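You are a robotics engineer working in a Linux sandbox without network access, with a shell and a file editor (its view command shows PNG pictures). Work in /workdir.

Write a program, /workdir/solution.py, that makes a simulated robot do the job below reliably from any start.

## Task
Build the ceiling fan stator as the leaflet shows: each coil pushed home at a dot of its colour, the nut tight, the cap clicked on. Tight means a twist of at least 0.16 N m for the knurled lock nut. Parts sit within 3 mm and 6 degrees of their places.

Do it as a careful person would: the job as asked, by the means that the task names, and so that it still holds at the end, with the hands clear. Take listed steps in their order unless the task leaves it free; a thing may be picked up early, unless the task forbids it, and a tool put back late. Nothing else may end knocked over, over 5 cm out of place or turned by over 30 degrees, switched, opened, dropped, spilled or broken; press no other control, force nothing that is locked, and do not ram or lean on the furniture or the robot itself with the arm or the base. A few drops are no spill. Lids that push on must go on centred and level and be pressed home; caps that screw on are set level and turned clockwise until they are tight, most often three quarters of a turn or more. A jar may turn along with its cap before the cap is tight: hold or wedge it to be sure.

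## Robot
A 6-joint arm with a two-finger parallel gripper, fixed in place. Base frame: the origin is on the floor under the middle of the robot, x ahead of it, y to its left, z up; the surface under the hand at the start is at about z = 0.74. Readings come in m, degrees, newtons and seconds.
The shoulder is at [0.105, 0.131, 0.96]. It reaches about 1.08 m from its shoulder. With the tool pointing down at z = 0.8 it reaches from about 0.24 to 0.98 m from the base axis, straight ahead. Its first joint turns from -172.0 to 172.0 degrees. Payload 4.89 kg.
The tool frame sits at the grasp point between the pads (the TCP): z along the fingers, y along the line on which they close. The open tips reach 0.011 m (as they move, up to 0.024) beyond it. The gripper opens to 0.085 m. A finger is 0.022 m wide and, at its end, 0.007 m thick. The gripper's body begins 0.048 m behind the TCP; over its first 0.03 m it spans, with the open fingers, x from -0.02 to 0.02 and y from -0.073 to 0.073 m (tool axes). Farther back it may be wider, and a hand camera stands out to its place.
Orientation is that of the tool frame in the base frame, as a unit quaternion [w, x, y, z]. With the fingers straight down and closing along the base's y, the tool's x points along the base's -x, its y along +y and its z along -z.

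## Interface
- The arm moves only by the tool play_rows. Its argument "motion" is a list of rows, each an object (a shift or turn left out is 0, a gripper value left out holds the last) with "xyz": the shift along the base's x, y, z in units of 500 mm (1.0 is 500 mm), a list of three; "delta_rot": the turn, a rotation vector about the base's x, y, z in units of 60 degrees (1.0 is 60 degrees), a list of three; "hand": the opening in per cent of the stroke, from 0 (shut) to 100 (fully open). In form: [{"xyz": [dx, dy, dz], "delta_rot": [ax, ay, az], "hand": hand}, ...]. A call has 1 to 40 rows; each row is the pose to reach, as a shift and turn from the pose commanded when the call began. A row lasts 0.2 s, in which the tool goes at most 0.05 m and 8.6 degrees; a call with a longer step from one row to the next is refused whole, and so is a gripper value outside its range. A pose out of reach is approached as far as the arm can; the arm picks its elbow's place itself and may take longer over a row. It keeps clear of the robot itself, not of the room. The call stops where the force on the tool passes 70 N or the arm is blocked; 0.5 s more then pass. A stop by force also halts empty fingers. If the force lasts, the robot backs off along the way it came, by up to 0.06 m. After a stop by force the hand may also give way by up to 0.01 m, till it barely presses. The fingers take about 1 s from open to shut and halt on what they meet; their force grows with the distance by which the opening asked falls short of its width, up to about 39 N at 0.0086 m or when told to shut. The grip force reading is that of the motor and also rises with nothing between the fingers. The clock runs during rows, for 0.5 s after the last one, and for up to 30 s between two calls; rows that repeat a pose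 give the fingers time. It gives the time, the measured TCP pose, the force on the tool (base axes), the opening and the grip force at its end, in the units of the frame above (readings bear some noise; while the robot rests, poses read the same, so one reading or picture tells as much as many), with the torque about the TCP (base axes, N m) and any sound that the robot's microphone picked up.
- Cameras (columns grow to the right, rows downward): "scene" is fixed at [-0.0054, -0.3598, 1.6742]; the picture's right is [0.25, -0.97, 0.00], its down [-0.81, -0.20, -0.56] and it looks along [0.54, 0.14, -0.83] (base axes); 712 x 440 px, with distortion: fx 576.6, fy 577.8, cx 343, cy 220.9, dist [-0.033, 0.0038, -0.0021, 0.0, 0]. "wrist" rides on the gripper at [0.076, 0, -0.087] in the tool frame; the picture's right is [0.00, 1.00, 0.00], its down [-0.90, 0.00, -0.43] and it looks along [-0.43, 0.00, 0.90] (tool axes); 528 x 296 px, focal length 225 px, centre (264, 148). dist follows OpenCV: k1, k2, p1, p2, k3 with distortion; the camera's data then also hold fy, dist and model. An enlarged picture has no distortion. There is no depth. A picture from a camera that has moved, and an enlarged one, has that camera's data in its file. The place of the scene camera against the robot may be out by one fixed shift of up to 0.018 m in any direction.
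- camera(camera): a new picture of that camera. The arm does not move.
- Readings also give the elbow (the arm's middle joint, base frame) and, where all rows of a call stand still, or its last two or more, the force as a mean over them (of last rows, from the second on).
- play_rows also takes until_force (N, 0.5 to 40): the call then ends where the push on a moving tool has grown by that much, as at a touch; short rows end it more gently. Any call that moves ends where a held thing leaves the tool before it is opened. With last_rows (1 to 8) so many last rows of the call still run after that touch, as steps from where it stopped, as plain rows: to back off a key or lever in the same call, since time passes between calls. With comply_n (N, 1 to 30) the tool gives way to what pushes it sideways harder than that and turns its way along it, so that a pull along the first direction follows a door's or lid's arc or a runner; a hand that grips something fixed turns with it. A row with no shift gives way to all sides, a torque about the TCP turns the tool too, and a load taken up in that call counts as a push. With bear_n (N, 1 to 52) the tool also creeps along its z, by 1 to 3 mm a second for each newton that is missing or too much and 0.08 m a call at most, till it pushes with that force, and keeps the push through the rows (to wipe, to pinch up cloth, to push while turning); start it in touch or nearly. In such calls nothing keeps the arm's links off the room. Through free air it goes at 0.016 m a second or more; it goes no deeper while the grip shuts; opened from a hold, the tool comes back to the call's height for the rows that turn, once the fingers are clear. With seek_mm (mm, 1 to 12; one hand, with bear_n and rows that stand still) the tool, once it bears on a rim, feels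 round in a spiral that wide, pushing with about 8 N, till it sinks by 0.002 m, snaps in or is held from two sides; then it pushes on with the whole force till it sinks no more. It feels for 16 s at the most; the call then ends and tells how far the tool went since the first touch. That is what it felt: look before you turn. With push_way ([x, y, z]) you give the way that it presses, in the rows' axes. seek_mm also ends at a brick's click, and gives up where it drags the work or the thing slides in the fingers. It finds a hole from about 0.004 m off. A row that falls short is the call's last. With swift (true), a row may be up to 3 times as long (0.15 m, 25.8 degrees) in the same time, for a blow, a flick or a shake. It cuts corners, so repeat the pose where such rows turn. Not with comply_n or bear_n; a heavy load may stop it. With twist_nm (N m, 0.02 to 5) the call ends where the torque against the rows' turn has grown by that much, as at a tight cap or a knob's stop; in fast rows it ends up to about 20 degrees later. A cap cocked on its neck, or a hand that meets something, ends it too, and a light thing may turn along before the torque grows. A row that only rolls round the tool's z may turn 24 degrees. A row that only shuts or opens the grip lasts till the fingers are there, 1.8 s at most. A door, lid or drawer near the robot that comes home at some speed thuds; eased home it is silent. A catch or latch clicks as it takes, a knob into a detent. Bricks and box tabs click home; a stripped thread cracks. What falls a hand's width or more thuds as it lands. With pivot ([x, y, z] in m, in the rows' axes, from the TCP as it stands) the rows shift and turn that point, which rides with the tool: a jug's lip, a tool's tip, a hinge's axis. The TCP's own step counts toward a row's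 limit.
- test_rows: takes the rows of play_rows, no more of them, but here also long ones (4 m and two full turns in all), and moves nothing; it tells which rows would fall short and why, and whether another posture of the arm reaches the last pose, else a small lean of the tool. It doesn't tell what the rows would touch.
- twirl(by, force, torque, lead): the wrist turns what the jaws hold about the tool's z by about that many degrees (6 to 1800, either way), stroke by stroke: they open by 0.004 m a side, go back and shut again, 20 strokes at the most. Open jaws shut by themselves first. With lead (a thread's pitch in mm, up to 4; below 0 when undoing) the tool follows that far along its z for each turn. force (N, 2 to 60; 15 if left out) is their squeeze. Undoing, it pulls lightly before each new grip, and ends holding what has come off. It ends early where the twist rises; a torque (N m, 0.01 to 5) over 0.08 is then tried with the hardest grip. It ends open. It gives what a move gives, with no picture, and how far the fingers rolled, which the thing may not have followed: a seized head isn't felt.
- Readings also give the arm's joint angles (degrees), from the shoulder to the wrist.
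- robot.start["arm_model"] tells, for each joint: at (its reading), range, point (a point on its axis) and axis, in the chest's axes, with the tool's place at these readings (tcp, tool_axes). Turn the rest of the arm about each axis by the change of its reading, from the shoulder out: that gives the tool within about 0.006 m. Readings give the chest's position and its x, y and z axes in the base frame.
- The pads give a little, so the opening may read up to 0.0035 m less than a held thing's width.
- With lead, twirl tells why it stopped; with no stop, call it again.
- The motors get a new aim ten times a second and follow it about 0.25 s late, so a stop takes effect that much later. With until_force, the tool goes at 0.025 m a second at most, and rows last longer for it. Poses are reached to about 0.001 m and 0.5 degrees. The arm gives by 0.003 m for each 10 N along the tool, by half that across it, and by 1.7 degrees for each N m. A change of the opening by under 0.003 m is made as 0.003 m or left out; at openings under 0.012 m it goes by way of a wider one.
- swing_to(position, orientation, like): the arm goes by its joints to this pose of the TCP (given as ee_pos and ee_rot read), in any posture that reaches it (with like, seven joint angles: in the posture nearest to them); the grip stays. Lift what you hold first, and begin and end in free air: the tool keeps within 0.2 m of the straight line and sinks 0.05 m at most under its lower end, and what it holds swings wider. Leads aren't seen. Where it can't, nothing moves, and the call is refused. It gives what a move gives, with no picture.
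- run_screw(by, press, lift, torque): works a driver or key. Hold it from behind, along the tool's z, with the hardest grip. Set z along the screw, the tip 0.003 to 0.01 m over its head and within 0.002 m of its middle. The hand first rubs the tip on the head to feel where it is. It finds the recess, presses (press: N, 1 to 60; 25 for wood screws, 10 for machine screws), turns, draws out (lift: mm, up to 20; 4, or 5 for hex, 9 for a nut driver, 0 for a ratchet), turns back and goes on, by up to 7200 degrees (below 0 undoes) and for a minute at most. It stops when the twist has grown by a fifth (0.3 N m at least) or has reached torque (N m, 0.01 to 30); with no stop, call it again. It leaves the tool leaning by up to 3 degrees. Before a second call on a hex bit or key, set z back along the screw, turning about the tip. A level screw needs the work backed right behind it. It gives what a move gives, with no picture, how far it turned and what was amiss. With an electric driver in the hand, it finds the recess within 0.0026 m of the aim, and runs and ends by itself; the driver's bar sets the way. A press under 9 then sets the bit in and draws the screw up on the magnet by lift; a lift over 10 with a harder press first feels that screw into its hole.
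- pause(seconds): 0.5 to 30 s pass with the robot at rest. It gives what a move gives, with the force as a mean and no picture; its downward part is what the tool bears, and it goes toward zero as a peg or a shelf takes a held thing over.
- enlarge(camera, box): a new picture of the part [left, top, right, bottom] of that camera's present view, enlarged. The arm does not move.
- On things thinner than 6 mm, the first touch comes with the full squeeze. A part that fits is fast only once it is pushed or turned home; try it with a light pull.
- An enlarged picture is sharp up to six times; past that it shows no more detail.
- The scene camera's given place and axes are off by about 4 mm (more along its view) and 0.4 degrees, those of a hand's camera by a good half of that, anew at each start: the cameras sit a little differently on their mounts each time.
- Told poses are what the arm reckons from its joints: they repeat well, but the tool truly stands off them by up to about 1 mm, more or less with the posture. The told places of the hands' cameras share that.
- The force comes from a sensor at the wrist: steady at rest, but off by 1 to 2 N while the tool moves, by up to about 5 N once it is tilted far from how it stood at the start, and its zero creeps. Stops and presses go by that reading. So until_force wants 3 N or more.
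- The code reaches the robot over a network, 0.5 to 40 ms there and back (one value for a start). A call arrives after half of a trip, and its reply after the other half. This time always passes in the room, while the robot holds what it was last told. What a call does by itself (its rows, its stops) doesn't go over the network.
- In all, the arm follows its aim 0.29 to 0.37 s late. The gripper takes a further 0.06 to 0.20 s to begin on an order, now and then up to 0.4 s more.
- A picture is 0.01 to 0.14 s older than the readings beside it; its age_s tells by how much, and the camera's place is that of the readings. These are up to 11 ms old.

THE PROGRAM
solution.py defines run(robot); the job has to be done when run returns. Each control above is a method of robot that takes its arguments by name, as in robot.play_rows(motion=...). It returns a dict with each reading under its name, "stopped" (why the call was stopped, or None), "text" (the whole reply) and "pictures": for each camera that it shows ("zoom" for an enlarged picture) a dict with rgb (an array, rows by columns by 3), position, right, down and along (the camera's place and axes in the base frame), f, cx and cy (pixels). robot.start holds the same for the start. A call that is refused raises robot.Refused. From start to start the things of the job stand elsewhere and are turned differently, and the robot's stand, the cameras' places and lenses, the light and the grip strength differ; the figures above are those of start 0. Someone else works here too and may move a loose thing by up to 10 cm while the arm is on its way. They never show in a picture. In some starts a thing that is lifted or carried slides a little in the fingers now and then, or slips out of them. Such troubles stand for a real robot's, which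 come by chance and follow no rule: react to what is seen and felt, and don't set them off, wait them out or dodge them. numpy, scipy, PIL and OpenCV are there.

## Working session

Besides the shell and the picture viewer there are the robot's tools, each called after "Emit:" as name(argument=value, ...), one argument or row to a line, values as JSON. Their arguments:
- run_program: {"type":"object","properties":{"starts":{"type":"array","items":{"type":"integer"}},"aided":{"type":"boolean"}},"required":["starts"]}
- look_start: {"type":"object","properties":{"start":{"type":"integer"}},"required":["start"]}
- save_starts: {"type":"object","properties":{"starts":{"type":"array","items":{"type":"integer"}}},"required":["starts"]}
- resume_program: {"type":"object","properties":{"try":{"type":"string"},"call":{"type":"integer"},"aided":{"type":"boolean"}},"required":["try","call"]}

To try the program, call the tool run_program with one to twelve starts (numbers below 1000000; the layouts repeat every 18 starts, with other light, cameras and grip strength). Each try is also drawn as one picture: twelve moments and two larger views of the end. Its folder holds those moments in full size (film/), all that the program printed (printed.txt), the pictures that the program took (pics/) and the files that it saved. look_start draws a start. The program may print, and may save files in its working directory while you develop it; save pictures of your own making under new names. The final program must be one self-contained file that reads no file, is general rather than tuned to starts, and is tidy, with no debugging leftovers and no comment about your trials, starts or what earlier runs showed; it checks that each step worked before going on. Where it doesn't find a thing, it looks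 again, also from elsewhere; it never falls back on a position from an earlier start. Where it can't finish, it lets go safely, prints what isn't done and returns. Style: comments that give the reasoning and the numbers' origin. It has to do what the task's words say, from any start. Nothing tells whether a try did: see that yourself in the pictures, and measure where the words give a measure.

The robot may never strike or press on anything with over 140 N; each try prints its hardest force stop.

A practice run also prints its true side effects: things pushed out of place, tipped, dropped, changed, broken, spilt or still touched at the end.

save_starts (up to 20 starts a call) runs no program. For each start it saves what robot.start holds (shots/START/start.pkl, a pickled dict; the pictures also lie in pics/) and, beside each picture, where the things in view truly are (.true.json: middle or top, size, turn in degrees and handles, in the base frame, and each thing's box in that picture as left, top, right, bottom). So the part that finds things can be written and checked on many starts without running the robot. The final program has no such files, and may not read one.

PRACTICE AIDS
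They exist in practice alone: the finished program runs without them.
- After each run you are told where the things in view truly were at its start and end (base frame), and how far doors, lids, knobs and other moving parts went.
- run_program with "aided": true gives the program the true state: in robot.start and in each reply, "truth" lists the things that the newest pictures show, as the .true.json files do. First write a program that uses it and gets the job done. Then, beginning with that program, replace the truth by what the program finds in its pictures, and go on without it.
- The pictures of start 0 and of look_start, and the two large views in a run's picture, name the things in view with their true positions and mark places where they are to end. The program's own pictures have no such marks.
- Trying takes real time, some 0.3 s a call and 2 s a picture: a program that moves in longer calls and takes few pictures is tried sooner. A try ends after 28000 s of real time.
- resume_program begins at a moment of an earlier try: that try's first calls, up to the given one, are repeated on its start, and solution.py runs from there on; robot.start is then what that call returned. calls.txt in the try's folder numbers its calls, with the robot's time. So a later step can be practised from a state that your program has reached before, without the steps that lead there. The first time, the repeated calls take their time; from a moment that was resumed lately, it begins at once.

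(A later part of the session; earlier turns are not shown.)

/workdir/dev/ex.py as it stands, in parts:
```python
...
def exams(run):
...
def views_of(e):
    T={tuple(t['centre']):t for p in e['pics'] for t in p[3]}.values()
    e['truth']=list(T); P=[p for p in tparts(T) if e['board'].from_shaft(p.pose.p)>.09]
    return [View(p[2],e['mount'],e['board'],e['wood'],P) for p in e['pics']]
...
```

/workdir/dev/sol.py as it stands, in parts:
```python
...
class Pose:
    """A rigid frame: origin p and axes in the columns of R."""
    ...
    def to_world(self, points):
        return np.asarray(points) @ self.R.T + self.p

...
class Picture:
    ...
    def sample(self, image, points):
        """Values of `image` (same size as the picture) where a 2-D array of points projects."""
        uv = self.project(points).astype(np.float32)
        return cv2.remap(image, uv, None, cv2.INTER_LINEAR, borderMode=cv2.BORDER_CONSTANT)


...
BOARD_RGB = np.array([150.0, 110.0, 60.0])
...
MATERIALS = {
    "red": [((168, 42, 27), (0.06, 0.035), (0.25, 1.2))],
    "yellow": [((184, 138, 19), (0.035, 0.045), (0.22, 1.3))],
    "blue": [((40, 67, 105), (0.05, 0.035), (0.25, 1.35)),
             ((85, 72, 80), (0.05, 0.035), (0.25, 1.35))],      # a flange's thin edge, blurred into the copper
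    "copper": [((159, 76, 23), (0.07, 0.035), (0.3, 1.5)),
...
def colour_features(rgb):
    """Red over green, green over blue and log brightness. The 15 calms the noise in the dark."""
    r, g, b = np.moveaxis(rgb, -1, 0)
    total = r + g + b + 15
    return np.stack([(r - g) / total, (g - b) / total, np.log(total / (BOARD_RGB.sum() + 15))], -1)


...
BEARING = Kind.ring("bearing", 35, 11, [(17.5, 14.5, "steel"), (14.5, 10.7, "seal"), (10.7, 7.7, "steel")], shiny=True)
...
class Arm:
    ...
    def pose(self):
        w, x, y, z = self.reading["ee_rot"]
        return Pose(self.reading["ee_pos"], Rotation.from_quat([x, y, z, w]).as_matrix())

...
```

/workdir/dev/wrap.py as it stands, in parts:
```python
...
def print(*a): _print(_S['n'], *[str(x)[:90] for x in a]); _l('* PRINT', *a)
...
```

View /workdir/pics/a.png

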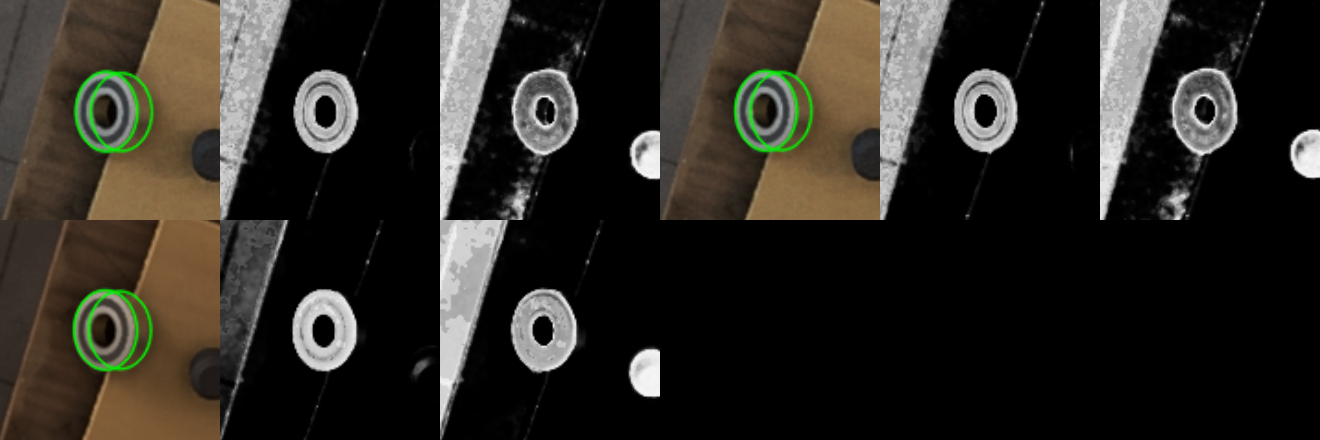

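```bash
cd /workdir && export OMP_NUM_THREADS=1; cat > /tmp/x3.py <<'E'
import sys; sys.path.insert(0,'/workdir/dev')
from ex import *
for run,n in (('024_start70',709),('024_start52',569),('018_start52',596),('024_start52',589),('019_start3',587),('024_start66',0),('024_start59',0),('021_start68',0)):
    e=[e for e in exams(run) if e['kind'] is BEARING and (e['n']==n or not n) and e['res']][0]; V=views_of(e); pose=Pose(*e['res'][:2])
    s=np.sign(pose.R[2,2]); a=np.linspace(0,6.28,60)
    for v in V[::2]:
        out=[]
        for r in (.016,.0126):
            P=pose.to_world(np.c_[r*np.cos(a),r*np.sin(a),np.full(60,.0055*s)])[None]
            rgb=np.median(v.sample(v.rgb,P)[0],0)*BOARD_RGB/v.wood
            out.append((rgb.round().astype(int).tolist(),colour_features(rgb).round(3).tolist()))
        print(run,n,*out)
for m in ('steel','seal'): print(m,colour_features(np.array(MATERIALS[m][0][0],float)).round(3))
E
python3 /tmp/x3.py
```

```text
024_start70 709 ([153, 144, 118], [0.02, 0.061, 0.25]) ([61, 61, 54], [0.003, 0.034, -0.559])
024_start70 709 ([191, 189, 162], [0.002, 0.049, 0.509]) ([83, 82, 73], [0.004, 0.038, -0.28])
024_start52 569 ([176, 162, 133], [0.03, 0.06, 0.372]) ([79, 73, 61], [0.03, 0.052, -0.386])
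024_start52 569 ([291, 283, 237], [0.01, 0.056, 0.901]) ([143, 132, 107], [0.029, 0.061, 0.17])
018_start52 596 ([182, 167, 135], [0.029, 0.065, 0.396]) ([84, 76, 64], [0.032, 0.051, -0.337])
018_start52 596 ([291, 287, 241], [0.005, 0.055, 0.913]) ([147, 135, 109], [0.03, 0.064, 0.189])
024_start52 589 ([167, 154, 122], [0.029, 0.069, 0.313]) ([72, 66, 55], [0.031, 0.054, -0.475])
024_start52 589 ([149, 135, 106], [0.035, 0.071, 0.192]) ([66, 60, 49], [0.031, 0.055, -0.566])
019_start3 587 ([120, 104, 76], [0.052, 0.089, -0.064]) ([41, 35, 26], [0.053, 0.071, -1.048])
019_start3 587 ([122, 103, 74], [0.061, 0.093, -0.067]) ([43, 37, 28], [0.05, 0.069, -0.999])
024_start66 0 ([114, 98, 74], [0.055, 0.079, -0.109]) ([51, 44, 35], [0.049, 0.061, -0.841])
024_start66 0 ([125, 111, 85], [0.041, 0.078, 0.005]) ([52, 46, 37], [0.04, 0.056, -0.802])
024_start59 0 ([118, 106, 80], [0.037, 0.082, -0.052]) ([48, 43, 35], [0.036, 0.06, -0.859])
024_start59 0 ([110, 99, 73], [0.035, 0.087, -0.12]) ([48, 42, 35], [0.044, 0.053, -0.877])
021_start68 0 ([106, 93, 70], [0.045, 0.082, -0.165]) ([47, 40, 32], [0.052, 0.06, -0.907])
021_start68 0 ([112, 100, 73], [0.038, 0.09, -0.109]) ([49, 43, 35], [0.039, 0.062, -0.857])
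steel [ 0.042  0.088 -0.087]
seal [ 0.053  0.079 -0.79 ]
```

```bash
cd /workdir && wc -l src/*.py && cat src/00_head.py src/34_parts.py
```

```text
   23 src/00_head.py
   73 src/10_geometry.py
   74 src/20_picture.py
   87 src/30_stator.py
   47 src/32_bench.py
  351 src/34_parts.py
  184 src/40_arm.py
  103 src/50_eyes.py
  248 src/60_plan.py
  183 src/70_bench.py
  387 src/80_build.py
   11 src/90_run.py
 1771 total
"""Builds the ceiling fan stator in the leaflet's order: the red, yellow and blue coils, each pushed
home on a tooth at a dot of its colour; then, on the shaft, the joint cup (open side up), the spacer,
the bearing, the washer, the lock nut and the cap.

The ring of dots gives the stator's place and calibrates the hand camera. Loose parts are found by
fitting their shapes and colours to pictures, obstacles by stereo. Each part is looked at again just
before it is taken, and one that does not stand upright is first stood up on the board. Seats are
checked by touch, the nut by its twist and the cap by its click.

Units are metres, degrees and newtons. The sizes of the parts and of the stator are measured from
pictures; those of the hand come from its description.
"""
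from collections import deque
from itertools import product
from operator import itemgetter

import cv2
import numpy as np
from scipy import ndimage
from scipy.optimize import least_squares
from scipy.spatial import cKDTree
from scipy.spatial.transform import Rotation

# ---------------------------------------------------------------- how the parts look
# Each material as measured on close pictures, in one or two shades: the colour, the spread of the
# two tints of colour_features(), and how dark and bright the light makes it.
MATERIALS = {
    "red": [((168, 42, 27), (0.06, 0.035), (0.25, 1.2))],
    "yellow": [((184, 138, 19), (0.035, 0.045), (0.22, 1.3))],
    "blue": [((40, 67, 105), (0.05, 0.035), (0.25, 1.35)),
             ((85, 72, 80), (0.05, 0.035), (0.25, 1.35))],      # a flange's thin edge, blurred into the copper
    "copper": [((159, 76, 23), (0.07, 0.035), (0.3, 1.5)),
               ((229, 166, 114), (0.05, 0.035), (0.95, 1.2))],  # its gloss
    "white": [((185, 165, 124), (0.02, 0.02), (0.7, 1.25))],
    "brass": [((116, 79, 24), (0.03, 0.03), (0.45, 1.6))],
    "shade": [((32, 21, 8), (0.06, 0.06), (0.3, 1.6))],
    "steel": [((115, 102, 75), (0.025, 0.025), (0.8, 2.3))],
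    "seal": [((55, 47, 35), (0.02, 0.025), (0.7, 3.0))],
    "grey": [((57, 48, 34), (0.02, 0.025), (0.55, 1.3))],
    "fibre": [((143, 54, 29), (0.04, 0.025), (0.6, 1.2))],
    "black": [((36, 32, 26), (0.025, 0.03), (0.5, 1.4)),
              ((21, 15, 9), (0.025, 0.03), (0.7, 1.5))],        # its sides, lit by the wood
    "bore": [((12, 10, 8), (0.04, 0.04), (0.15, 2.2))],
}


def colour_features(rgb):
    """Red over green, green over blue and log brightness. The 15 calms the noise in the dark."""
    r, g, b = np.moveaxis(rgb, -1, 0)
    total = r + g + b + 15
    return np.stack([(r - g) / total, (g - b) / total, np.log(total / (BOARD_RGB.sum() + 15))], -1)


class View(Picture):
    """A hand camera picture that tells for each pixel how much it speaks for a material."""

    def __init__(self, data, mount, board, wood, parts):
        super().__init__(data, mount)
        smooth = cv2.GaussianBlur(self.rgb.astype(np.float32), (0, 0), 0.8)
        # Exposure and cast change from picture to picture: the bare board serves as grey card.
        grid = board.grid(0.003)
        seen = self.sample(smooth, grid)[self.shows(grid, 1)]
        tint = colour_features(seen * (BOARD_RGB / wood)) - colour_features(BOARD_RGB)
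        bare = seen[(np.abs(tint) < (0.035, 0.035, 0.7)).all(-1)]
        self.wood = np.median(bare, axis=0) if len(bare) > 20 else wood
        self.features = colour_features(smooth * (BOARD_RGB / self.wood)).astype(np.float32)
        # The picture's histogram tells how common each colour is anyway. Known parts are left out, and
        # what lies far from the board counts little, or a grey floor would hide the steel.
        pixels = np.dstack(np.meshgrid(*map(np.arange, self.rgb.shape[1::-1])))
        weight = np.interp(board.inside_by(self.on_level(pixels, board.top)), (-0.05, -0.025), (0.1, 1.0))
        for part in parts:
            weight *= self.gap_to(part.kind, part.pose) > 0.003
        size = np.array([0.02, 0.02, 0.15])
        cells = np.clip((self.features + (0.4, 0.4, 3.3)) / size, 0, (59, 49, 31)).astype(int)
        cells = np.ravel_multi_index(np.moveaxis(cells, -1, 0), (60, 50, 32))
        counts = np.bincount(cells.ravel(), weight.ravel(), 60 * 50 * 32).reshape(60, 50, 32) / (weight.sum() + 1)
        self.common = np.log(ndimage.gaussian_filter(counts, 0.8) / size.prod() + 1.0).ravel()[cells]
        self.maps = {}

    def gap_to(self, kind, pose):
        """Per pixel: how far it lies outside the outline of a part at this pose, in metres."""
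        outside = np.ones(self.rgb.shape[:2], np.uint8)
        pixels = self.project(pose.to_world(kind.samples[2.0][:, :3])).clip(-5000, 5000)
        cv2.fillConvexPoly(outside, cv2.convexHull(np.rint(pixels).astype(np.int32)), 0)
        if outside.all():
            return outside * np.inf
        return cv2.distanceTransform(outside, cv2.DIST_L2, 3) * self.pose.to_local(pose.p)[2] / self.f[0]

    def evidence(self, material):
        """Per pixel, from -1 to 1: is this colour likelier on the material than anywhere else?"""
        if material not in self.maps:
            own = -np.inf
            for rgb, tints, gains in MATERIALS[material]:
                limits = colour_features(np.outer(gains, rgb))[:, 2]
                # The shade of the material that is as bright as the pixel, as far as there is one.
                gain = (np.exp(self.features[..., 2].clip(*limits)) * (BOARD_RGB.sum() + 15) - 15) / sum(rgb)
                misses = (self.features - colour_features(gain[..., None] * rgb)) / (*tints, 0.15)
                volume = 2 * np.pi * np.prod(tints) * (np.ptp(limits) + 0.38)   # of that Gaussian tube
                own = np.maximum(own, -0.5 * (misses ** 2).sum(-1) - np.log(volume))
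            self.maps[material] = np.tanh((own - self.common) / 2).astype(np.float32)
        return self.maps[material]

    def stack(self, materials, blur):
        """The evidence maps one under the other, blurred by that many pixels."""
        key = (materials, round(blur * 2) / 2)
        if key not in self.maps:
            self.maps[key] = np.vstack([cv2.GaussianBlur(self.evidence(m), (0, 0), max(key[1], 0.5))
                                        for m in materials])
        return self.maps[key]


def cell_middles(a, b, step):
    count = max(1, int(round(abs(b - a) / step)))
    return a + (b - a) * (np.arange(count) + 0.5) / count, abs(b - a) / count


def coil_surface(colour, step):
    """Patches (points, normal, area of each point, material) in mm. The hole runs along x through
    two 22 x 28 flanges; the winding between them stands back by 1 mm."""
    octant = [(0, 11, (6.3, 11), (0, 14), colour), (0, 11, (0, 6.3), (7.3, 14), colour),
              (1, 11, (9, 11), (0, 14), colour), (2, 14, (9, 11), (0, 11), colour),
              (1, 10, (0, 9), (0, 13), "copper"), (2, 13, (0, 9), (0, 10), "copper")]
    for axis, depth, span_a, span_b, material in octant:
        (a, da), (b, db) = cell_middles(*span_a, step), cell_middles(*span_b, step)
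        points = np.insert(np.array(list(product(a, b)), float), axis, depth, axis=1)
        for signs in product((1, -1), repeat=3):
            yield points * signs, np.eye(3)[axis] * signs, da * db, material


def turned_surface(profile, step):
    """The same for a profile of (r, z) to (r, z) strokes, drawn with the outside on their left."""
    for r0, z0, r1, z1, material in profile:
        length = np.hypot(r1 - r0, z1 - z0)
        places, width = cell_middles(0, length, step)
        for s in places / length:
            r, z = r0 + (r1 - r0) * s, z0 + (z1 - z0) * s
            angles, arc = cell_middles(0, 2 * np.pi, step / r)
            out = np.column_stack([np.cos(angles), np.sin(angles), np.zeros_like(angles)])
            yield out * r + UP * z, (out * (z0 - z1) + UP * (r1 - r0)) / length, width * arc * r, material


class Kind:
    """A kind of part: its size, how its surface looks and the ways it can lie."""

    def __init__(self, name, size, surface, is_round, tops=(UP, -UP), shiny=False):
        self.name, self.is_round, self.shiny = name, is_round, shiny
        self.tops = tops   # the directions in its own frame of which one has to point up on the stator
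        self.half = np.array(size) / 2000
        self.materials = tuple(dict.fromkeys(patch[3] for patch in surface(3.0)))
        self.samples = {}
        for step in (3.5, 2.0, 1.0):
            patches = [np.column_stack([p / 1000, np.broadcast_to(n, p.shape),
                                        np.tile([a, self.materials.index(m)], (len(p), 1))])
                       for p, n, a, m in surface(step)]
            self.samples[step] = np.vstack(patches).astype(np.float32)
        if is_round:
            angles = [(0, 0, 0), (0, 180, 0), *product(range(0, 360, 20), (25, 50, 70, 90), (0,))]
        else:
            angles = list(product(range(0, 180, 15), range(-60, 91, 30), range(0, 180, 30)))
        self.attitudes = Rotation.from_euler("ZYX", angles, degrees=True).as_matrix()

    @classmethod
    def coil(cls, colour):
        return cls(colour + " coil", (22, 22, 28), lambda step: coil_surface(colour, step), False)

    @classmethod
    def ring(cls, name, diameter, height, face, shiny=False):
        """A part that looks alike from both ends. `face` lists (outer r, inner r, material); the first
        material is also that of the side."""
        r, z = diameter / 2, height / 2
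        profile = [stroke for a, b, m in face for stroke in ((b, z, a, z, m), (a, -z, b, -z, m))]
        profile.append((r, z, r, -z, face[0][2]))
        return cls(name, (diameter, diameter, height), lambda step: turned_surface(profile, step), True, shiny=shiny)

    def depth_below(self, R):
        """How far the lowest point lies under the middle at orientations R."""
        up = np.abs(R[..., 2, :])
        if self.is_round:
            return self.half[0] * np.hypot(up[..., 0], up[..., 1]) + self.half[2] * up[..., 2]
        return up @ self.half

    def outside_by(self, pose, points):
        """About how far points lie outside the part's hull."""
        local = np.abs(pose.to_local(points))
        if self.is_round:
            local[:, 0] = local[:, 1] = np.hypot(local[:, 0], local[:, 1])
        return (local - self.half).max(-1)


COILS = {colour: Kind.coil(colour) for colour in ("red", "yellow", "blue")}
CUP = Kind.ring("joint cup", 56, 11, [(28, 12, "white")])
SPACER = Kind.ring("spacer", 23, 20, [(11.5, 7.5, "brass"), (7.5, 0, "shade")])
BEARING = Kind.ring("bearing", 35, 11, [(17.5, 14.5, "steel"), (14.5, 10.7, "seal"), (10.7, 7.7, "steel")], shiny=True)
WASHER = Kind.ring("washer", 28, 2, [(14, 8.4, "fibre")])
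NUT = Kind.ring("nut", 34, 12, [(16.4, 8.6, "grey")], shiny=True)
CAP_PROFILE = [(0, 8.9, 6.7, 8.9, "black"), (6.7, 8.9, 10.3, 4.4, "black"), (10.3, 4.4, 10.3, -8.9, "black"),
               (10.3, -8.9, 6.5, -8.9, "black"), (6.5, -8.9, 0, -8.9, "bore")]
CAP = Kind("cap", (21, 21, 18), lambda step: turned_surface(CAP_PROFILE, step), True, tops=[UP])
KINDS = [*COILS.values(), CUP, SPACER, BEARING, WASHER, NUT, CAP]


# ---------------------------------------------------------------- fitting parts to pictures
def match(kind, views, p, R, step):
    """For poses (p, R), by material: the evidence summed over what the part would cover, and that area.

    The sum is largest where the model covers all pixels of its materials and no others."""
    samples = kind.samples[step]
    points, normals, areas, material = samples[:, :3].T, samples[:, 3:6].T, samples[:, 6], samples[:, 7]
    by_material = np.eye(len(kind.materials), dtype=np.float32)[material.astype(int)]
    if kind.shiny:   # metal shows its own colour only where it faces up; elsewhere it mirrors the wood
        areas = areas * (R[:, 2].astype(np.float32) @ normals > 0.6)
    total, covered = 0.0, 0.0
    for view in views:
        rows, cols = view.rgb.shape[:2]
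        Rc, pc = (view.pose.R.T @ R).astype(np.float32), view.pose.to_local(p).astype(np.float32)
        x, y, z = (Rc[:, i] @ points + pc[:, i:i + 1] for i in range(3))
        facing = -np.einsum("kij,ki->kj", Rc, pc) @ normals - (points * normals).sum(0)
        pixels = np.maximum(facing, 0) * areas / (z * z * z)
        (fx, fy), (cx, cy) = view.f.tolist(), view.centre.tolist()
        u, v = x / z * fx + cx, y / z * fy + cy
        u[(v < 0) | (v > rows - 1)] = -2
        maps = view.stack(kind.materials, 0.35 * step / 1000 * fx / float(np.median(pc[:, 2])))
        total += (cv2.remap(maps, u, v + material * rows, cv2.INTER_LINEAR) * pixels) @ by_material
        covered += pixels @ by_material
    return total, covered


def refine(kind, views, pose, freedom, step, floor=None):
    """Climb to the best match. Each row of `freedom` is a way to vary the pose (shift and rotation
    vector, base axes) and gives the first search width. With `floor` the part's lowest point stays
    at that height. Returns (summed evidence, pose)."""
    rng = np.random.default_rng(0)
    freedom = np.array(freedom, float)
    count = 16 * len(freedom)
    mean, spread = np.zeros(len(freedom)), np.eye(len(freedom))

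    def poses(x):
        change = x @ freedom
        p, R = pose.p + change[:, :3], Rotation.from_rotvec(change[:, 3:]).as_matrix() @ pose.R
        if floor is not None:
            p[:, 2] = floor + kind.depth_below(R)
        return p, R

    for _ in range(6 + len(freedom)):
        offsets = rng.standard_normal((count // 2, len(freedom))) @ np.linalg.cholesky(spread).T
        tries = mean + np.vstack([offsets, -offsets])
        best = tries[np.argsort(-match(kind, views, *poses(tries), step)[0].sum(1))[:count // 6]]
        spread = 0.2 * spread + 0.8 * (best - mean).T @ (best - mean) / len(best)
        mean = best.mean(0)
    p, R = poses(mean[None])
    return match(kind, views, p, R, step)[0].sum(), Pose(p[0], R[0])


def ways(shifts, by, axes=(), degrees=0.0):
    """Rows for refine(): shifts of `by` along some vectors, turns of `degrees` about others."""
    return ([np.r_[np.multiply(s, by), 0, 0, 0] for s in shifts]
            + [np.r_[0, 0, 0, np.multiply(a, np.radians(degrees))] for a in axes])


def quality_of(kind, views, pose):
    """Up to 1: the mean evidence over what a part at this pose would cover."""
    evidence, covered = (sums[0] for sums in match(kind, views, pose.p[None], pose.R[None], 1.0))
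    # A thin part seen edge on would fit any scrap of its colour, so it has to fill its full face.
    face = sum(np.pi * kind.half[0] ** 2 * 1e6 / view.pose.to_local(pose.p)[2] ** 2 for view in views)
    quality = evidence.sum() / max(covered.sum(), 0.6 * face)
    # A patch of something larger, such as paper or a finger, has the same colour all round it.
    for view in views:
        gap = view.gap_to(kind, pose)
        band = (gap > 0.002) & (gap < 0.006)
        alike = np.mean(view.evidence(kind.materials[0])[band] > 0) if band.any() else 1.0
        quality -= 2 * max(0.0, alike - 0.1) / len(views)
    return float(quality)


class Part:
    """A part as seen. `resting` tells that it lies flat on a known level."""

    def __init__(self, kind, pose, quality, resting):
        self.kind, self.pose, self.quality, self.resting = kind, pose, quality, resting

    @property
    def upright(self):
        return self.resting and any(self.pose.R[2] @ top > 0.99 for top in self.kind.tops)

    def overlaps(self, other):
        return np.linalg.norm((self.pose.p - other.pose.p)[:2]) < 0.72 * (self.kind.half[0] + other.kind.half[0])


def laid_flat(kind, R):
    """The orientations near R in which the part can lie on a level surface."""
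    ups = (R[:, 2], frame_on(R[:, 2], UP + 1e-6)[:, 0]) if kind.is_round else R.T
    ups = [up * np.sign(up[2]) for up in ups if abs(up[2]) > 0.55]
    return [Rotation.align_vectors([UP], [up])[0].as_matrix() @ R for up in ups]


def look_alikes(kind, R):
    """A coil that is rolled by a quarter turn about its hole looks much the same."""
    return [R] if kind.is_round else [R, R @ turn((1, 0, 0), 90)]


def unlikely(kind, pose, board):
    """0 to 0.5: how far a pose would have the part float beside the board or sink into it."""
    points = pose.to_world(kind.samples[3.5][:, :3])
    if points[:, 2].min() > board.top - 0.003:
        fault = -board.inside_by(pose.p)
    else:
        fault = np.minimum(board.inside_by(points), board.top - points[:, 2]).max()
    return float(np.clip((fault - 0.002) / 0.01, 0, 0.5))


def fit_part(kind, views, guess, board, close):
    """The part whose middle is within some 12 mm of `guess`, a point on its ground. Only `close`
    pictures from well apart can tell the height of a part that lies on something unknown."""
    level_ways, step = np.eye(3)[:2], 1.0 if close else 2.0
    floors = [guess[2]]
    if abs(board.inside_by(guess)) < 0.025:
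        floors = [board.top, board.top - BOARD_THICKNESS]
    if kind is WASHER and np.linalg.norm((board.pegs - guess)[:, :2], axis=1).min() < 0.014:
        floors = [board.top + PEG_HEIGHT]
    if board.from_shaft(guess) < STATOR_RADIUS:
        floors = [board.core[2], board.core[2] + COIL_RISE]

    def turns(R):
        return R.T[:2] if kind.is_round else np.eye(3)

    shifts = np.array(list(product(range(-12, 13, 4), range(-12, 13, 4), (0,)))) / 1000
    R = np.repeat(kind.attitudes, len(shifts), axis=0)
    leaning, flat = [], []
    for floor in floors:
        p = np.r_[guess[:2], floor] + shifts + UP * kind.depth_below(kind.attitudes)[:, None, None]
        scores = match(kind, views, p.reshape(-1, 3), R, 3.5)[0].sum(1).reshape(p.shape[:2])
        starts = [Pose(p[i, scores[i].argmax()], kind.attitudes[i]) for i in np.argsort(-scores.max(1))[:4]]
        fits = [refine(kind, views, s, ways(level_ways, 0.002, turns(s.R), 10), 2.0, floor) for s in starts]
        pose = max(fits, key=first)[1]
        for R1 in look_alikes(kind, pose.R):
            leaning.append(refine(kind, views, Pose(pose.p, R1), ways(level_ways, 0.001, turns(R1), 4), step, floor))
        rests = [R1 for R0 in laid_flat(kind, pose.R) for R1 in look_alikes(kind, R0)]
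        if kind is CAP and close:   # as high as wide, it has much the same outline however it lies
            rests = [R1 for R1 in kind.attitudes if not 0.01 < abs(R1[2, 2]) < 0.99]
        for laid in rests:
            spin = [] if kind.is_round and abs(laid[2, 2]) > 0.9 else [UP]
            flat.append(refine(kind, views, Pose(pose.p, laid), ways(level_ways, 0.0015, spin, 5), step, floor))

    def likeliest(fits):
        return max(((total - abs(total) * unlikely(kind, pose, board), pose) for total, pose in fits), key=first)

    total, pose = likeliest(leaning)
    if close:
        free = refine(kind, views, pose, ways(np.diag([1, 1, 3]), 0.002, turns(pose.R), 6), step)
        total, pose = max((total, pose), (0.85 * free[0], free[1]), key=first)
    # Most parts lie flat, above all away from the board's edge. If that explains the pictures
    # nearly as well, it is the surer pose.
    flat_total, flat_pose = likeliest(flat)
    resting = bool(flat_total > total * (0.85 if board.inside_by(pose.p) > 0.02 else 0.92))
    pose = flat_pose if resting else pose
    return Part(kind, pose, quality_of(kind, views, pose), resting)


def find_blobs(kind, views, board, centre, half):
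    """Points on the ground round `centre` over which all views show the kind's materials."""
    step = 0.002
    grid = level_grid(centre, half, step)
    grid[..., 2] = board.support(grid)
    size = 0.55 * kind.half[0] / step
    blob, own = np.inf, np.inf
    for view in views:
        seen = [view.sample(view.evidence(m), grid + UP * 1.3 * kind.half[2]).clip(0) for m in kind.materials]
        some = np.max(seen, axis=0)
        blob = np.minimum(blob, cv2.GaussianBlur(some, (0, 0), size) - cv2.GaussianBlur(some, (0, 0), 2.5 * size))
        own = np.minimum(own, cv2.GaussianBlur(seen[0], (0, 0), 1.5 * size))
    peaks = (blob == ndimage.maximum_filter(blob, int(3 * size))) & (blob > 0.12) & (own > 0.02)
    return grid[peaks][np.argsort(-blob[peaks])]
```

```bash
cd /workdir && cat src/80_build.py src/90_run.py
```

```text
# ---------------------------------------------------------------- the assembly
# Heights over the core. A part's seat is where its underside ends: the spacer stands on the cup's
# 3 mm floor, and the cap's bore takes the shaft's last 13 mm.
SEATS = {CUP: 0.0, SPACER: 0.003, BEARING: 0.023, WASHER: 0.034, NUT: 0.036, CAP: 0.056}
THREAD_TOP = 0.055
# The height at which the finger tips meet a seated part, and an opening at which they pass the 15 mm
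# shaft and still land on it.
PRESSED_AT = {CUP: (0.003, 0.021), SPACER: (0.023, 0.019), BEARING: (0.034, 0.024), WASHER: (0.036, 0.021),
              NUT: (0.0485, 0.024), CAP: (0.0742, 0.0)}
SEATED = 0.001          # a touch tells heights to about half of this
TIGHT = 0.24            # N m: the 0.16 asked for, and room for the sensor's drift
# Sideways and upward shifts for a coil that misses its tooth; the tooth's tip takes it in from 1.2 mm.
COIL_SEARCH = 0.0014 * np.array([(0, 0), (0, 1), (0, -1), (1, 0), (-1, 0), (1, 1), (-1, -1), (1, -1), (-1, 1),
                                 (0, 2), (0, -2)])


class Builder:
    """Takes the parts from the bench and mounts them."""

    def __init__(self, robot):
        self.robot = robot
        self.arm = Arm(robot)
        self.eyes = Eyes(robot, self.arm)
        self.bench = self.core = None
        self.grasp = None        # of the part in the hand
        self.first_sight = None  # that part's pose in the hand, as seen right after gripping
        self.on_shaft = None     # the kind of part that has last been let go, or has fallen, onto the shaft
        self.shaken = False      # something has fallen near the coils since they were pushed home
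        self.clicked = False     # the last press was answered by a snap
        self.failed_grasps = deque(maxlen=4)   # after four others, a grasp gets a second chance
        self.coil_shift = np.zeros(2)

    def get_bearings(self):
        self.core, phase = measure_stator(self.arm, self.eyes, *spot_stator(self.robot, self.arm, self.eyes))
        self.bench = Bench(self.arm, self.eyes, Board(self.core, phase), phase)
        measure_wood(self.arm, self.eyes, self.bench.board)
        self.bench.survey(KINDS)

    def renew_bearings(self):
        """The board lies loose on the table and may have been shifted."""
        bench = self.bench
        self.core, bench.phase = measure_stator(self.arm, self.eyes, self.core, bench.phase, self.core[2])
        bench.board = Board(self.core, bench.phase)
        self.coil_shift = np.zeros(2)

    # ------------------------------------------------------------ taking and setting down
    def see_load(self):
        """How much lower than expected the held part shows between the fingers."""
        kind, tool = self.grasp.kind, self.arm.pose
        pose = tool * self.grasp.in_hand
        view = self.eyes.view(pose.p, 3.0, self.bench.board, [Part(kind, pose, 1.0, False)])
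        drops = np.arange(-0.005, 0.018, 0.0002)
        evidence = match(kind, [view], pose.p - drops[:, None] * UP, np.tile(pose.R, (len(drops), 1, 1)), 1.0)[0]
        return drops[evidence.sum(1).argmax()]

    def pick(self, part, grasp):
        arm = self.arm
        above = backed_off(grasp.pose, APPROACH)
        self.bench.travel(above, grip=grasp.opening)
        # A touch in the last 3 mm is the ground, as round a washer that lies flat.
        if arm.feel(grasp.pose, 5, step=0.005) and np.linalg.norm(arm.pose.p - grasp.pose.p) > 0.003:
            self.failed_grasps.append(grasp.pose)
            arm.go(above)
            raise Trouble("a finger met something on its way down")
        if not grasp.narrowest < arm.set_grip(0) < grasp.widest:
            self.failed_grasps.append(grasp.pose)
            self.bench.misses.append(part.pose.p)
            arm.set_grip(max(grasp.opening, arm.opening + 0.004))
            arm.go(above)
            raise Trouble("the fingers did not close on the " + part.kind.name)
        self.bench.take_away(part)
        grasp.in_hand = grasp.in_hand.shifted((0, 0, arm.aim.to_local(grasp.pose.p)[2]))
        grasp.width = max(grasp.width, arm.opening)
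        self.grasp, arm.load_width = grasp, grasp.narrowest - 0.001
        if grasp.final and not grasp.kind.is_round:
            self.first_sight = self.see_load()
        # Straight up if there is room, so that a part that slips falls back where it lay.
        lifted, obstacles = arm.aim.shifted(UP * APPROACH), self.bench.obstacles()
        room = [min(obstacles.gap(pose, grasp.width, grasp) for pose in arm.line(arm.aim, end, 0.012))
                for end in (lifted, above)]
        arm.go(lifted if room[0] >= min(room[1], ROOMY) - 0.001 else above, step=0.02)

    def allow_for_slide(self):
        """A coil may slide down in the fingers on its way. Comparing with the picture taken when they
        closed cancels the fit's bias; what is under 1.5 mm is noise, and the tooth takes it in."""
        slide = self.see_load() - self.first_sight
        if slide > 0.0015:
            self.grasp.in_hand = self.grasp.in_hand.shifted((0, 0, slide))
            self.first_sight += slide
        if slide > 0.009:   # about half of what the pads held: the coil would tip over at the tooth
            raise Trouble("the coil has slid too far in the fingers")

    def set_down(self):
        """Put the held part on a free spot of the board, or else back where it lay."""
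        arm, bench, grasp = self.arm, self.bench, self.grasp
        pose = plan_set_down(grasp, bench.obstacles(), arm.aim.p)
        if pose is None:
            pose = grasp.pose
            self.failed_grasps.append(pose)
        bench.travel(pose.shifted(UP * 0.02), load=grasp)
        arm.feel(pose.shifted(-UP * 0.003), 3.5, step=0.002)
        placed = Part(grasp.kind, arm.pose * grasp.in_hand, 1.0, True)
        self.let_go(0.012)
        bench.parts.append(placed)
        arm.go(backed_off(arm.aim, APPROACH), step=0.02)

    def let_go(self, by):
        self.arm.set_grip(self.grasp.width + by)
        self.grasp = None

    def fetch(self, kind):
        """Take a part of this kind upright from above, standing it up first if need be."""
        for _ in range(5):
            part = self.bench.locate(kind)
            if part is None:
                raise Stuck("no loose " + kind.name + " is to be seen")
            plan = plan_grasp(part, self.bench.obstacles(without=part), self.failed_grasps)
            if plan is None:
                self.bench.misses.append(part.pose.p)
                raise Trouble("the hand cannot get at the " + kind.name)
            self.pick(part, plan[1])
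            if self.grasp.final:
                return
            self.set_down()
        raise Trouble("the " + kind.name + " will not stand")

    def free_hand(self):
        """Set down what is held and rise; if a part has dropped, look where it has gone."""
        arm = self.arm
        if self.grasp and arm.load_width:
            self.set_down()
        dropped, where = self.grasp, arm.pose.p
        if dropped:
            self.let_go(0.0)   # the emptied fingers may have shut on the shaft or on a tooth
        arm.go(arm.aim.shifted(UP * max(0.0, TABLE_Z + CORE_HEIGHT + 0.12 - where[2])), step=0.02)
        if dropped:
            bench, kind = self.bench, dropped.kind
            bench.scan(np.r_[where[:2], bench.board.top + 0.01], [kind])
            seen = any(part.kind is kind and part.quality > SURE and bench.board.inside_by(part.pose.p) > 0
                       for part in bench.parts)
            if bench.board.from_shaft(where) < 0.015 and not seen:
                self.on_shaft = kind
            self.shaken |= bench.board.from_shaft(where) < STATOR_RADIUS + kind.half[0]

    # ------------------------------------------------------------ coils
    def at_tooth(self, number):
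        """Tool orientation at a tooth: the camera outside, unless the last joint cannot get there."""
        tooth = self.bench.tooth(number, 0.08)
        R = tool_down(heading_of(tooth.R[:, 0]))
        return R if abs(self.arm.kinematics.roll_of(Pose(tooth.p, R))) < ROLL_LIMIT - 3 else turn(UP, 180) @ R

    def mount_coil(self, number):
        """Slide a coil two thirds onto its tooth; any farther, the fingers would jam between its
        neighbours. Then push it home."""
        arm, bench, R = self.arm, self.bench, self.at_tooth(number)
        self.fetch(COILS[DOT_COLOURS[number]])

        def holding_at(radius, shift):
            place = bench.tooth(number, radius).p + R[:, 1] * shift[0] + UP * shift[1]
            return Pose(place - R @ self.grasp.in_hand.p, R)

        bench.travel(holding_at(0.11, self.coil_shift), load=self.grasp)
        for attempt, shift in enumerate(self.coil_shift + COIL_SEARCH):
            if attempt < 2:
                self.allow_for_slide()
            arm.go(holding_at(0.0885, shift), step=0.02)
            # The hole's chamfer takes up to 8 N to pull the arm into line.
            if not arm.feel(holding_at(0.081, shift), 9, step=0.001):
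                arm.feel(holding_at(0.0715, shift), 9, step=0.002)
            if bench.board.from_shaft(arm.pose.to_world(self.grasp.in_hand.p)) < 0.0735:
                break
            arm.go(holding_at(0.0885, shift), step=0.01)
        else:
            arm.go(holding_at(0.11, shift), step=0.01)
            raise Misfit("the coil does not go onto its tooth")
        self.coil_shift = (self.coil_shift + shift) / 2
        self.let_go(0.004)
        # Leaving upward, the fingers cannot drag a neighbour off its seat.
        arm.go(arm.aim.shifted(UP * 0.026), step=0.013)
        if not self.push_home(number):
            raise Trouble("the coil did not stay on its tooth")

    def push_home(self, number):
        """Push on the coil's outer flange with the fingers astride the tooth, which is 12 mm wide.
        The coil slides freely, and the whole board would from about 25 N on, so the push is gentle.
        Returns whether there was a coil."""
        arm, bench, R = self.arm, self.bench, self.at_tooth(number)

        def pushing_at(radius):
            # Half the coil and half a finger lie between the coil's middle and the TCP.
            return Pose(bench.tooth(number, radius + 0.022).p + R[:, 1] * self.coil_shift[0] + UP * 0.018, R)

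        ready, over = pushing_at(0.078), pushing_at(0.078).shifted(UP * 0.026)
        if np.linalg.norm(arm.aim.p - over.p) > 0.08 or np.linalg.norm(turn_between(arm.aim.R, R)) > 45:
            bench.travel(over, grip=0.016)
        arm.follow(arm.line(arm.aim, over, 0.02) + arm.line(over, ready, 0.013), grip=0.016)
        for force in (4, 8, 12):
            met = arm.feel(pushing_at(COIL_HOME - 0.004), force, creep=0.006)
            short = bench.board.from_shaft(arm.pose.p) - 0.022 - COIL_HOME
            if short < 0.0015:
                break
            arm.go(arm.aim.shifted(ready.p - pushing_at(0.074).p), step=0.004)
        arm.follow(arm.line(arm.aim, ready, 0.01) + arm.line(ready, over, 0.013))
        if short >= 0.0015:
            raise Stuck(f"a coil stays {1000 * short:.1f} mm off its seat")
        return met

    def reseat_coils(self):
        """Nothing but friction holds a coil, and mounting its neighbours may have shifted it."""
        for number in range(12):
            if not self.push_home(number):
                self.mount_coil(number)
        self.shaken = False

    def recheck_coils(self):
        if self.shaken:
            self.reseat_coils()

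    # ------------------------------------------------------------ parts on the shaft
    def on_axis(self, height):
        """The tool over the shaft with its TCP this far over the core, the last joint mid-range."""
        return self.arm.kinematics.with_roll(self.core + UP * height, -UP, 0.0)

    def thread_on(self, kind, force):
        """Bring a part over the shaft, lower it till it is on its seat or meets `force`, and let go.
        If it lands on the shaft's top or on the thread's shoulder, it feels its way in."""
        arm, bench = self.arm, self.bench
        if self.on_shaft is kind:
            return
        self.fetch(kind)
        foot = self.grasp.in_hand.p + (0, 0, kind.half[2])

        def holding_at(height):
            axis = self.on_axis(height)
            return axis.shifted(-axis.R @ foot)

        def height():
            return arm.pose.to_world(foot)[2] - self.core[2]

        over = holding_at(SHAFT_HEIGHT + 0.014)   # clear of the shaft even if the part slides down in the fingers
        beside = over.shifted(unit((arm.aim.p - self.core) * (1, 1, 0)) * BYPASS)
        bench.travel(beside.shifted(-UP * 0.06), load=self.grasp)
        arm.follow(arm.line(arm.aim, beside, 0.03) + arm.line(beside, over, 0.04))
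        rim = (THREAD_TOP if kind is not CAP else SHAFT_HEIGHT - 0.004) - 0.003
        for _ in range(3):
            # The aim lies deeper by what the arm gives, a millimetre for 3 N.
            if not arm.feel(holding_at(SEATS[kind] - force / 3000), force) or height() < rim:
                break
            arm.go(holding_at(height() + 0.001), step=0.002)
            arm.bear(force, 1.0, seek_mm=3)
            if height() < rim:
                arm.feel(arm.aim.shifted(UP * (SEATS[kind] - height() - 0.002)), 5)
                break
            if kind is BEARING and height() < THREAD_TOP + 0.001:
                break   # its press fit begins here
        else:
            arm.go(over, step=0.01)
            arm.go(beside, step=0.03)
            raise Misfit("the " + kind.name + " does not go onto the shaft")
        self.on_shaft = kind
        self.let_go(0.006)

    def touch(self, kind, force=0):
        """Lower the finger tips onto the part on the shaft, press with `force`, and rise again.
        Returns how far over its seat they met it."""
        arm, (top, opening) = self.arm, PRESSED_AT[kind]
        tips = tip_reach(opening)
        clear = self.on_axis(SHAFT_HEIGHT + 0.03 + tips)
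        if self.bench.board.from_shaft(arm.aim.p) > 0.005:
            self.bench.travel(clear)
        if np.linalg.norm(arm.aim.p - clear.p) > 0.001:
            arm.go(clear, step=0.02)
        arm.set_grip(opening)
        arm.feel(self.on_axis(top + tips - 0.003), 4, step=0.004)
        over = arm.pose.p[2] - tips - self.core[2] - top
        missing = over < -min(0.002, kind.half[2])
        if force and not missing:
            arm.bear(force, 4.0)
            self.clicked = arm.heard("snap")
        # Tips that have slid down beside the part must not lift it. Inside the cup, opening would.
        if kind is not CUP:
            arm.set_grip(arm.opening + 0.008)
        arm.go(clear, step=0.02)
        if missing:
            self.on_shaft = None
            raise Trouble("the " + kind.name + " is not on the shaft")
        return over

    def press_home(self, kind, forces):
        """Press with one force after the other till the part has clicked or is on its seat, and return
        how far it stays over that. The fingers splay under load, so a light touch does the measuring."""
        for force in forces:
            self.touch(kind, force)
            over = 0.0 if self.clicked else self.touch(kind)
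            if over < SEATED:
                break
        return over

    def mount_ring(self, kind):
        """Cup, spacer, bearing or washer. Only the bearing is a press fit, and it may take more than
        the 23 N at which a part slides in the fingers, so the tips finish the job. The spacer's
        wall is too thin to press on; the bearing pushes it home."""
        self.thread_on(kind, 18 if kind is BEARING else 8)
        if kind is SPACER:
            self.touch(kind)
            return
        over = self.press_home(kind, (30, 36, 45, 52) if kind is BEARING else (10, 25, 45))
        if over > 2 * SEATED:
            raise Stuck(f"the {kind.name} stays {1000 * over:.1f} mm off its seat")

    def holds_twist(self):
        """Grip the nut and turn it a little; tight, it answers with the full twist."""
        arm = self.arm
        arm.go(self.on_axis(SEATS[NUT] + 0.003 + tip_reach(2 * NUT.half[0])), grip=0.046, step=0.01)
        idle = arm.reading["wrist_torque"][2]
        arm.set_grip(0)
        for _ in range(12):
            arm.play([Pose(arm.aim.p, turn(-UP, 1.0) @ arm.aim.R)] * 2)
            twist = arm.reading["wrist_torque"][2] - idle
            if twist > TIGHT - 0.03:
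                break
        arm.set_grip(0.046)
        return twist > TIGHT - 0.03

    def mount_nut(self):
        arm = self.arm
        self.thread_on(NUT, 6)
        over = self.touch(NUT)
        arm.go(arm.aim, grip=0.046)
        arm.go(self.on_axis(SEATS[NUT] + over + 0.003 + tip_reach(2 * NUT.half[0])), step=0.01)
        # The nut has 7 mm of thread to run down, which takes some six turns.
        for _ in range(5):
            reply = arm.take(self.robot.twirl(by=1200, force=15, torque=TIGHT, lead=1.5))
            arm.grip = arm.opening
            if reply["stopped"]:
                arm.go(self.on_axis(SHAFT_HEIGHT + 0.035), step=0.02)
                if self.holds_twist():
                    break
        else:
            raise Stuck("the nut does not get tight")
        over = self.touch(NUT)
        if over > 2 * SEATED:
            raise Stuck(f"the nut is tight {1000 * over:.1f} mm off its seat")

    def mount_cap(self):
        """The cap comes to rest 1.4 mm over its seat and snaps on from there."""
        self.thread_on(CAP, 8)
        if self.press_home(CAP, (30, 45, 52)) >= SEATED:
            raise Stuck("the cap did not click")

    # ------------------------------------------------------------ the whole job
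    def steps(self):
        """The leaflet's steps as (name, method, arguments...)."""
        steps = [("finding the stator", self.get_bearings)]
        for colour in ("red", "yellow", "blue"):
            teeth = [number for number in range(12) if DOT_COLOURS[number] == colour]
            steps += [(f"{colour} coil on tooth {number + 1}", self.mount_coil, number) for number in teeth]
        steps.append(("pushing all coils home", self.reseat_coils))
        steps += [(kind.name, self.mount_ring, kind) for kind in (CUP, SPACER, BEARING, WASHER)]
        return steps + [("nut", self.mount_nut), ("cap", self.mount_cap), ("last check", self.recheck_coils)]

    def persist(self, step, *args):
        """Run a step, starting it afresh after each trouble."""
        trouble = None
        for _ in range(14):
            try:
                if trouble:
                    self.free_hand()
                if isinstance(trouble, Misfit):
                    self.renew_bearings()
                return step(*args)
            except (Trouble, self.robot.Refused) as error:
                trouble = error
                print("Trying again:", trouble)
        raise Stuck(trouble)

    def clear_off(self):
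        """Leave the hand empty, open and well above the work."""
        for _ in range(3):
            try:
                self.free_hand()
                self.arm.go(self.arm.aim.shifted(UP * 0.08), grip=OPEN)
                return
            except (Trouble, self.robot.Refused) as error:
                print("While clearing off:", error)


def run(robot):
    builder = Builder(robot)
    steps = builder.steps()
    try:
        while steps:
            builder.persist(*steps[0][1:])
            steps.pop(0)
        print("The stator is built.")
    except Exception as reason:   # whatever it is, the hand must not be left holding something
        print(f"Gave up: {reason}. Not done: " + ", ".join(step[0] for step in steps))
    builder.clear_off()
```

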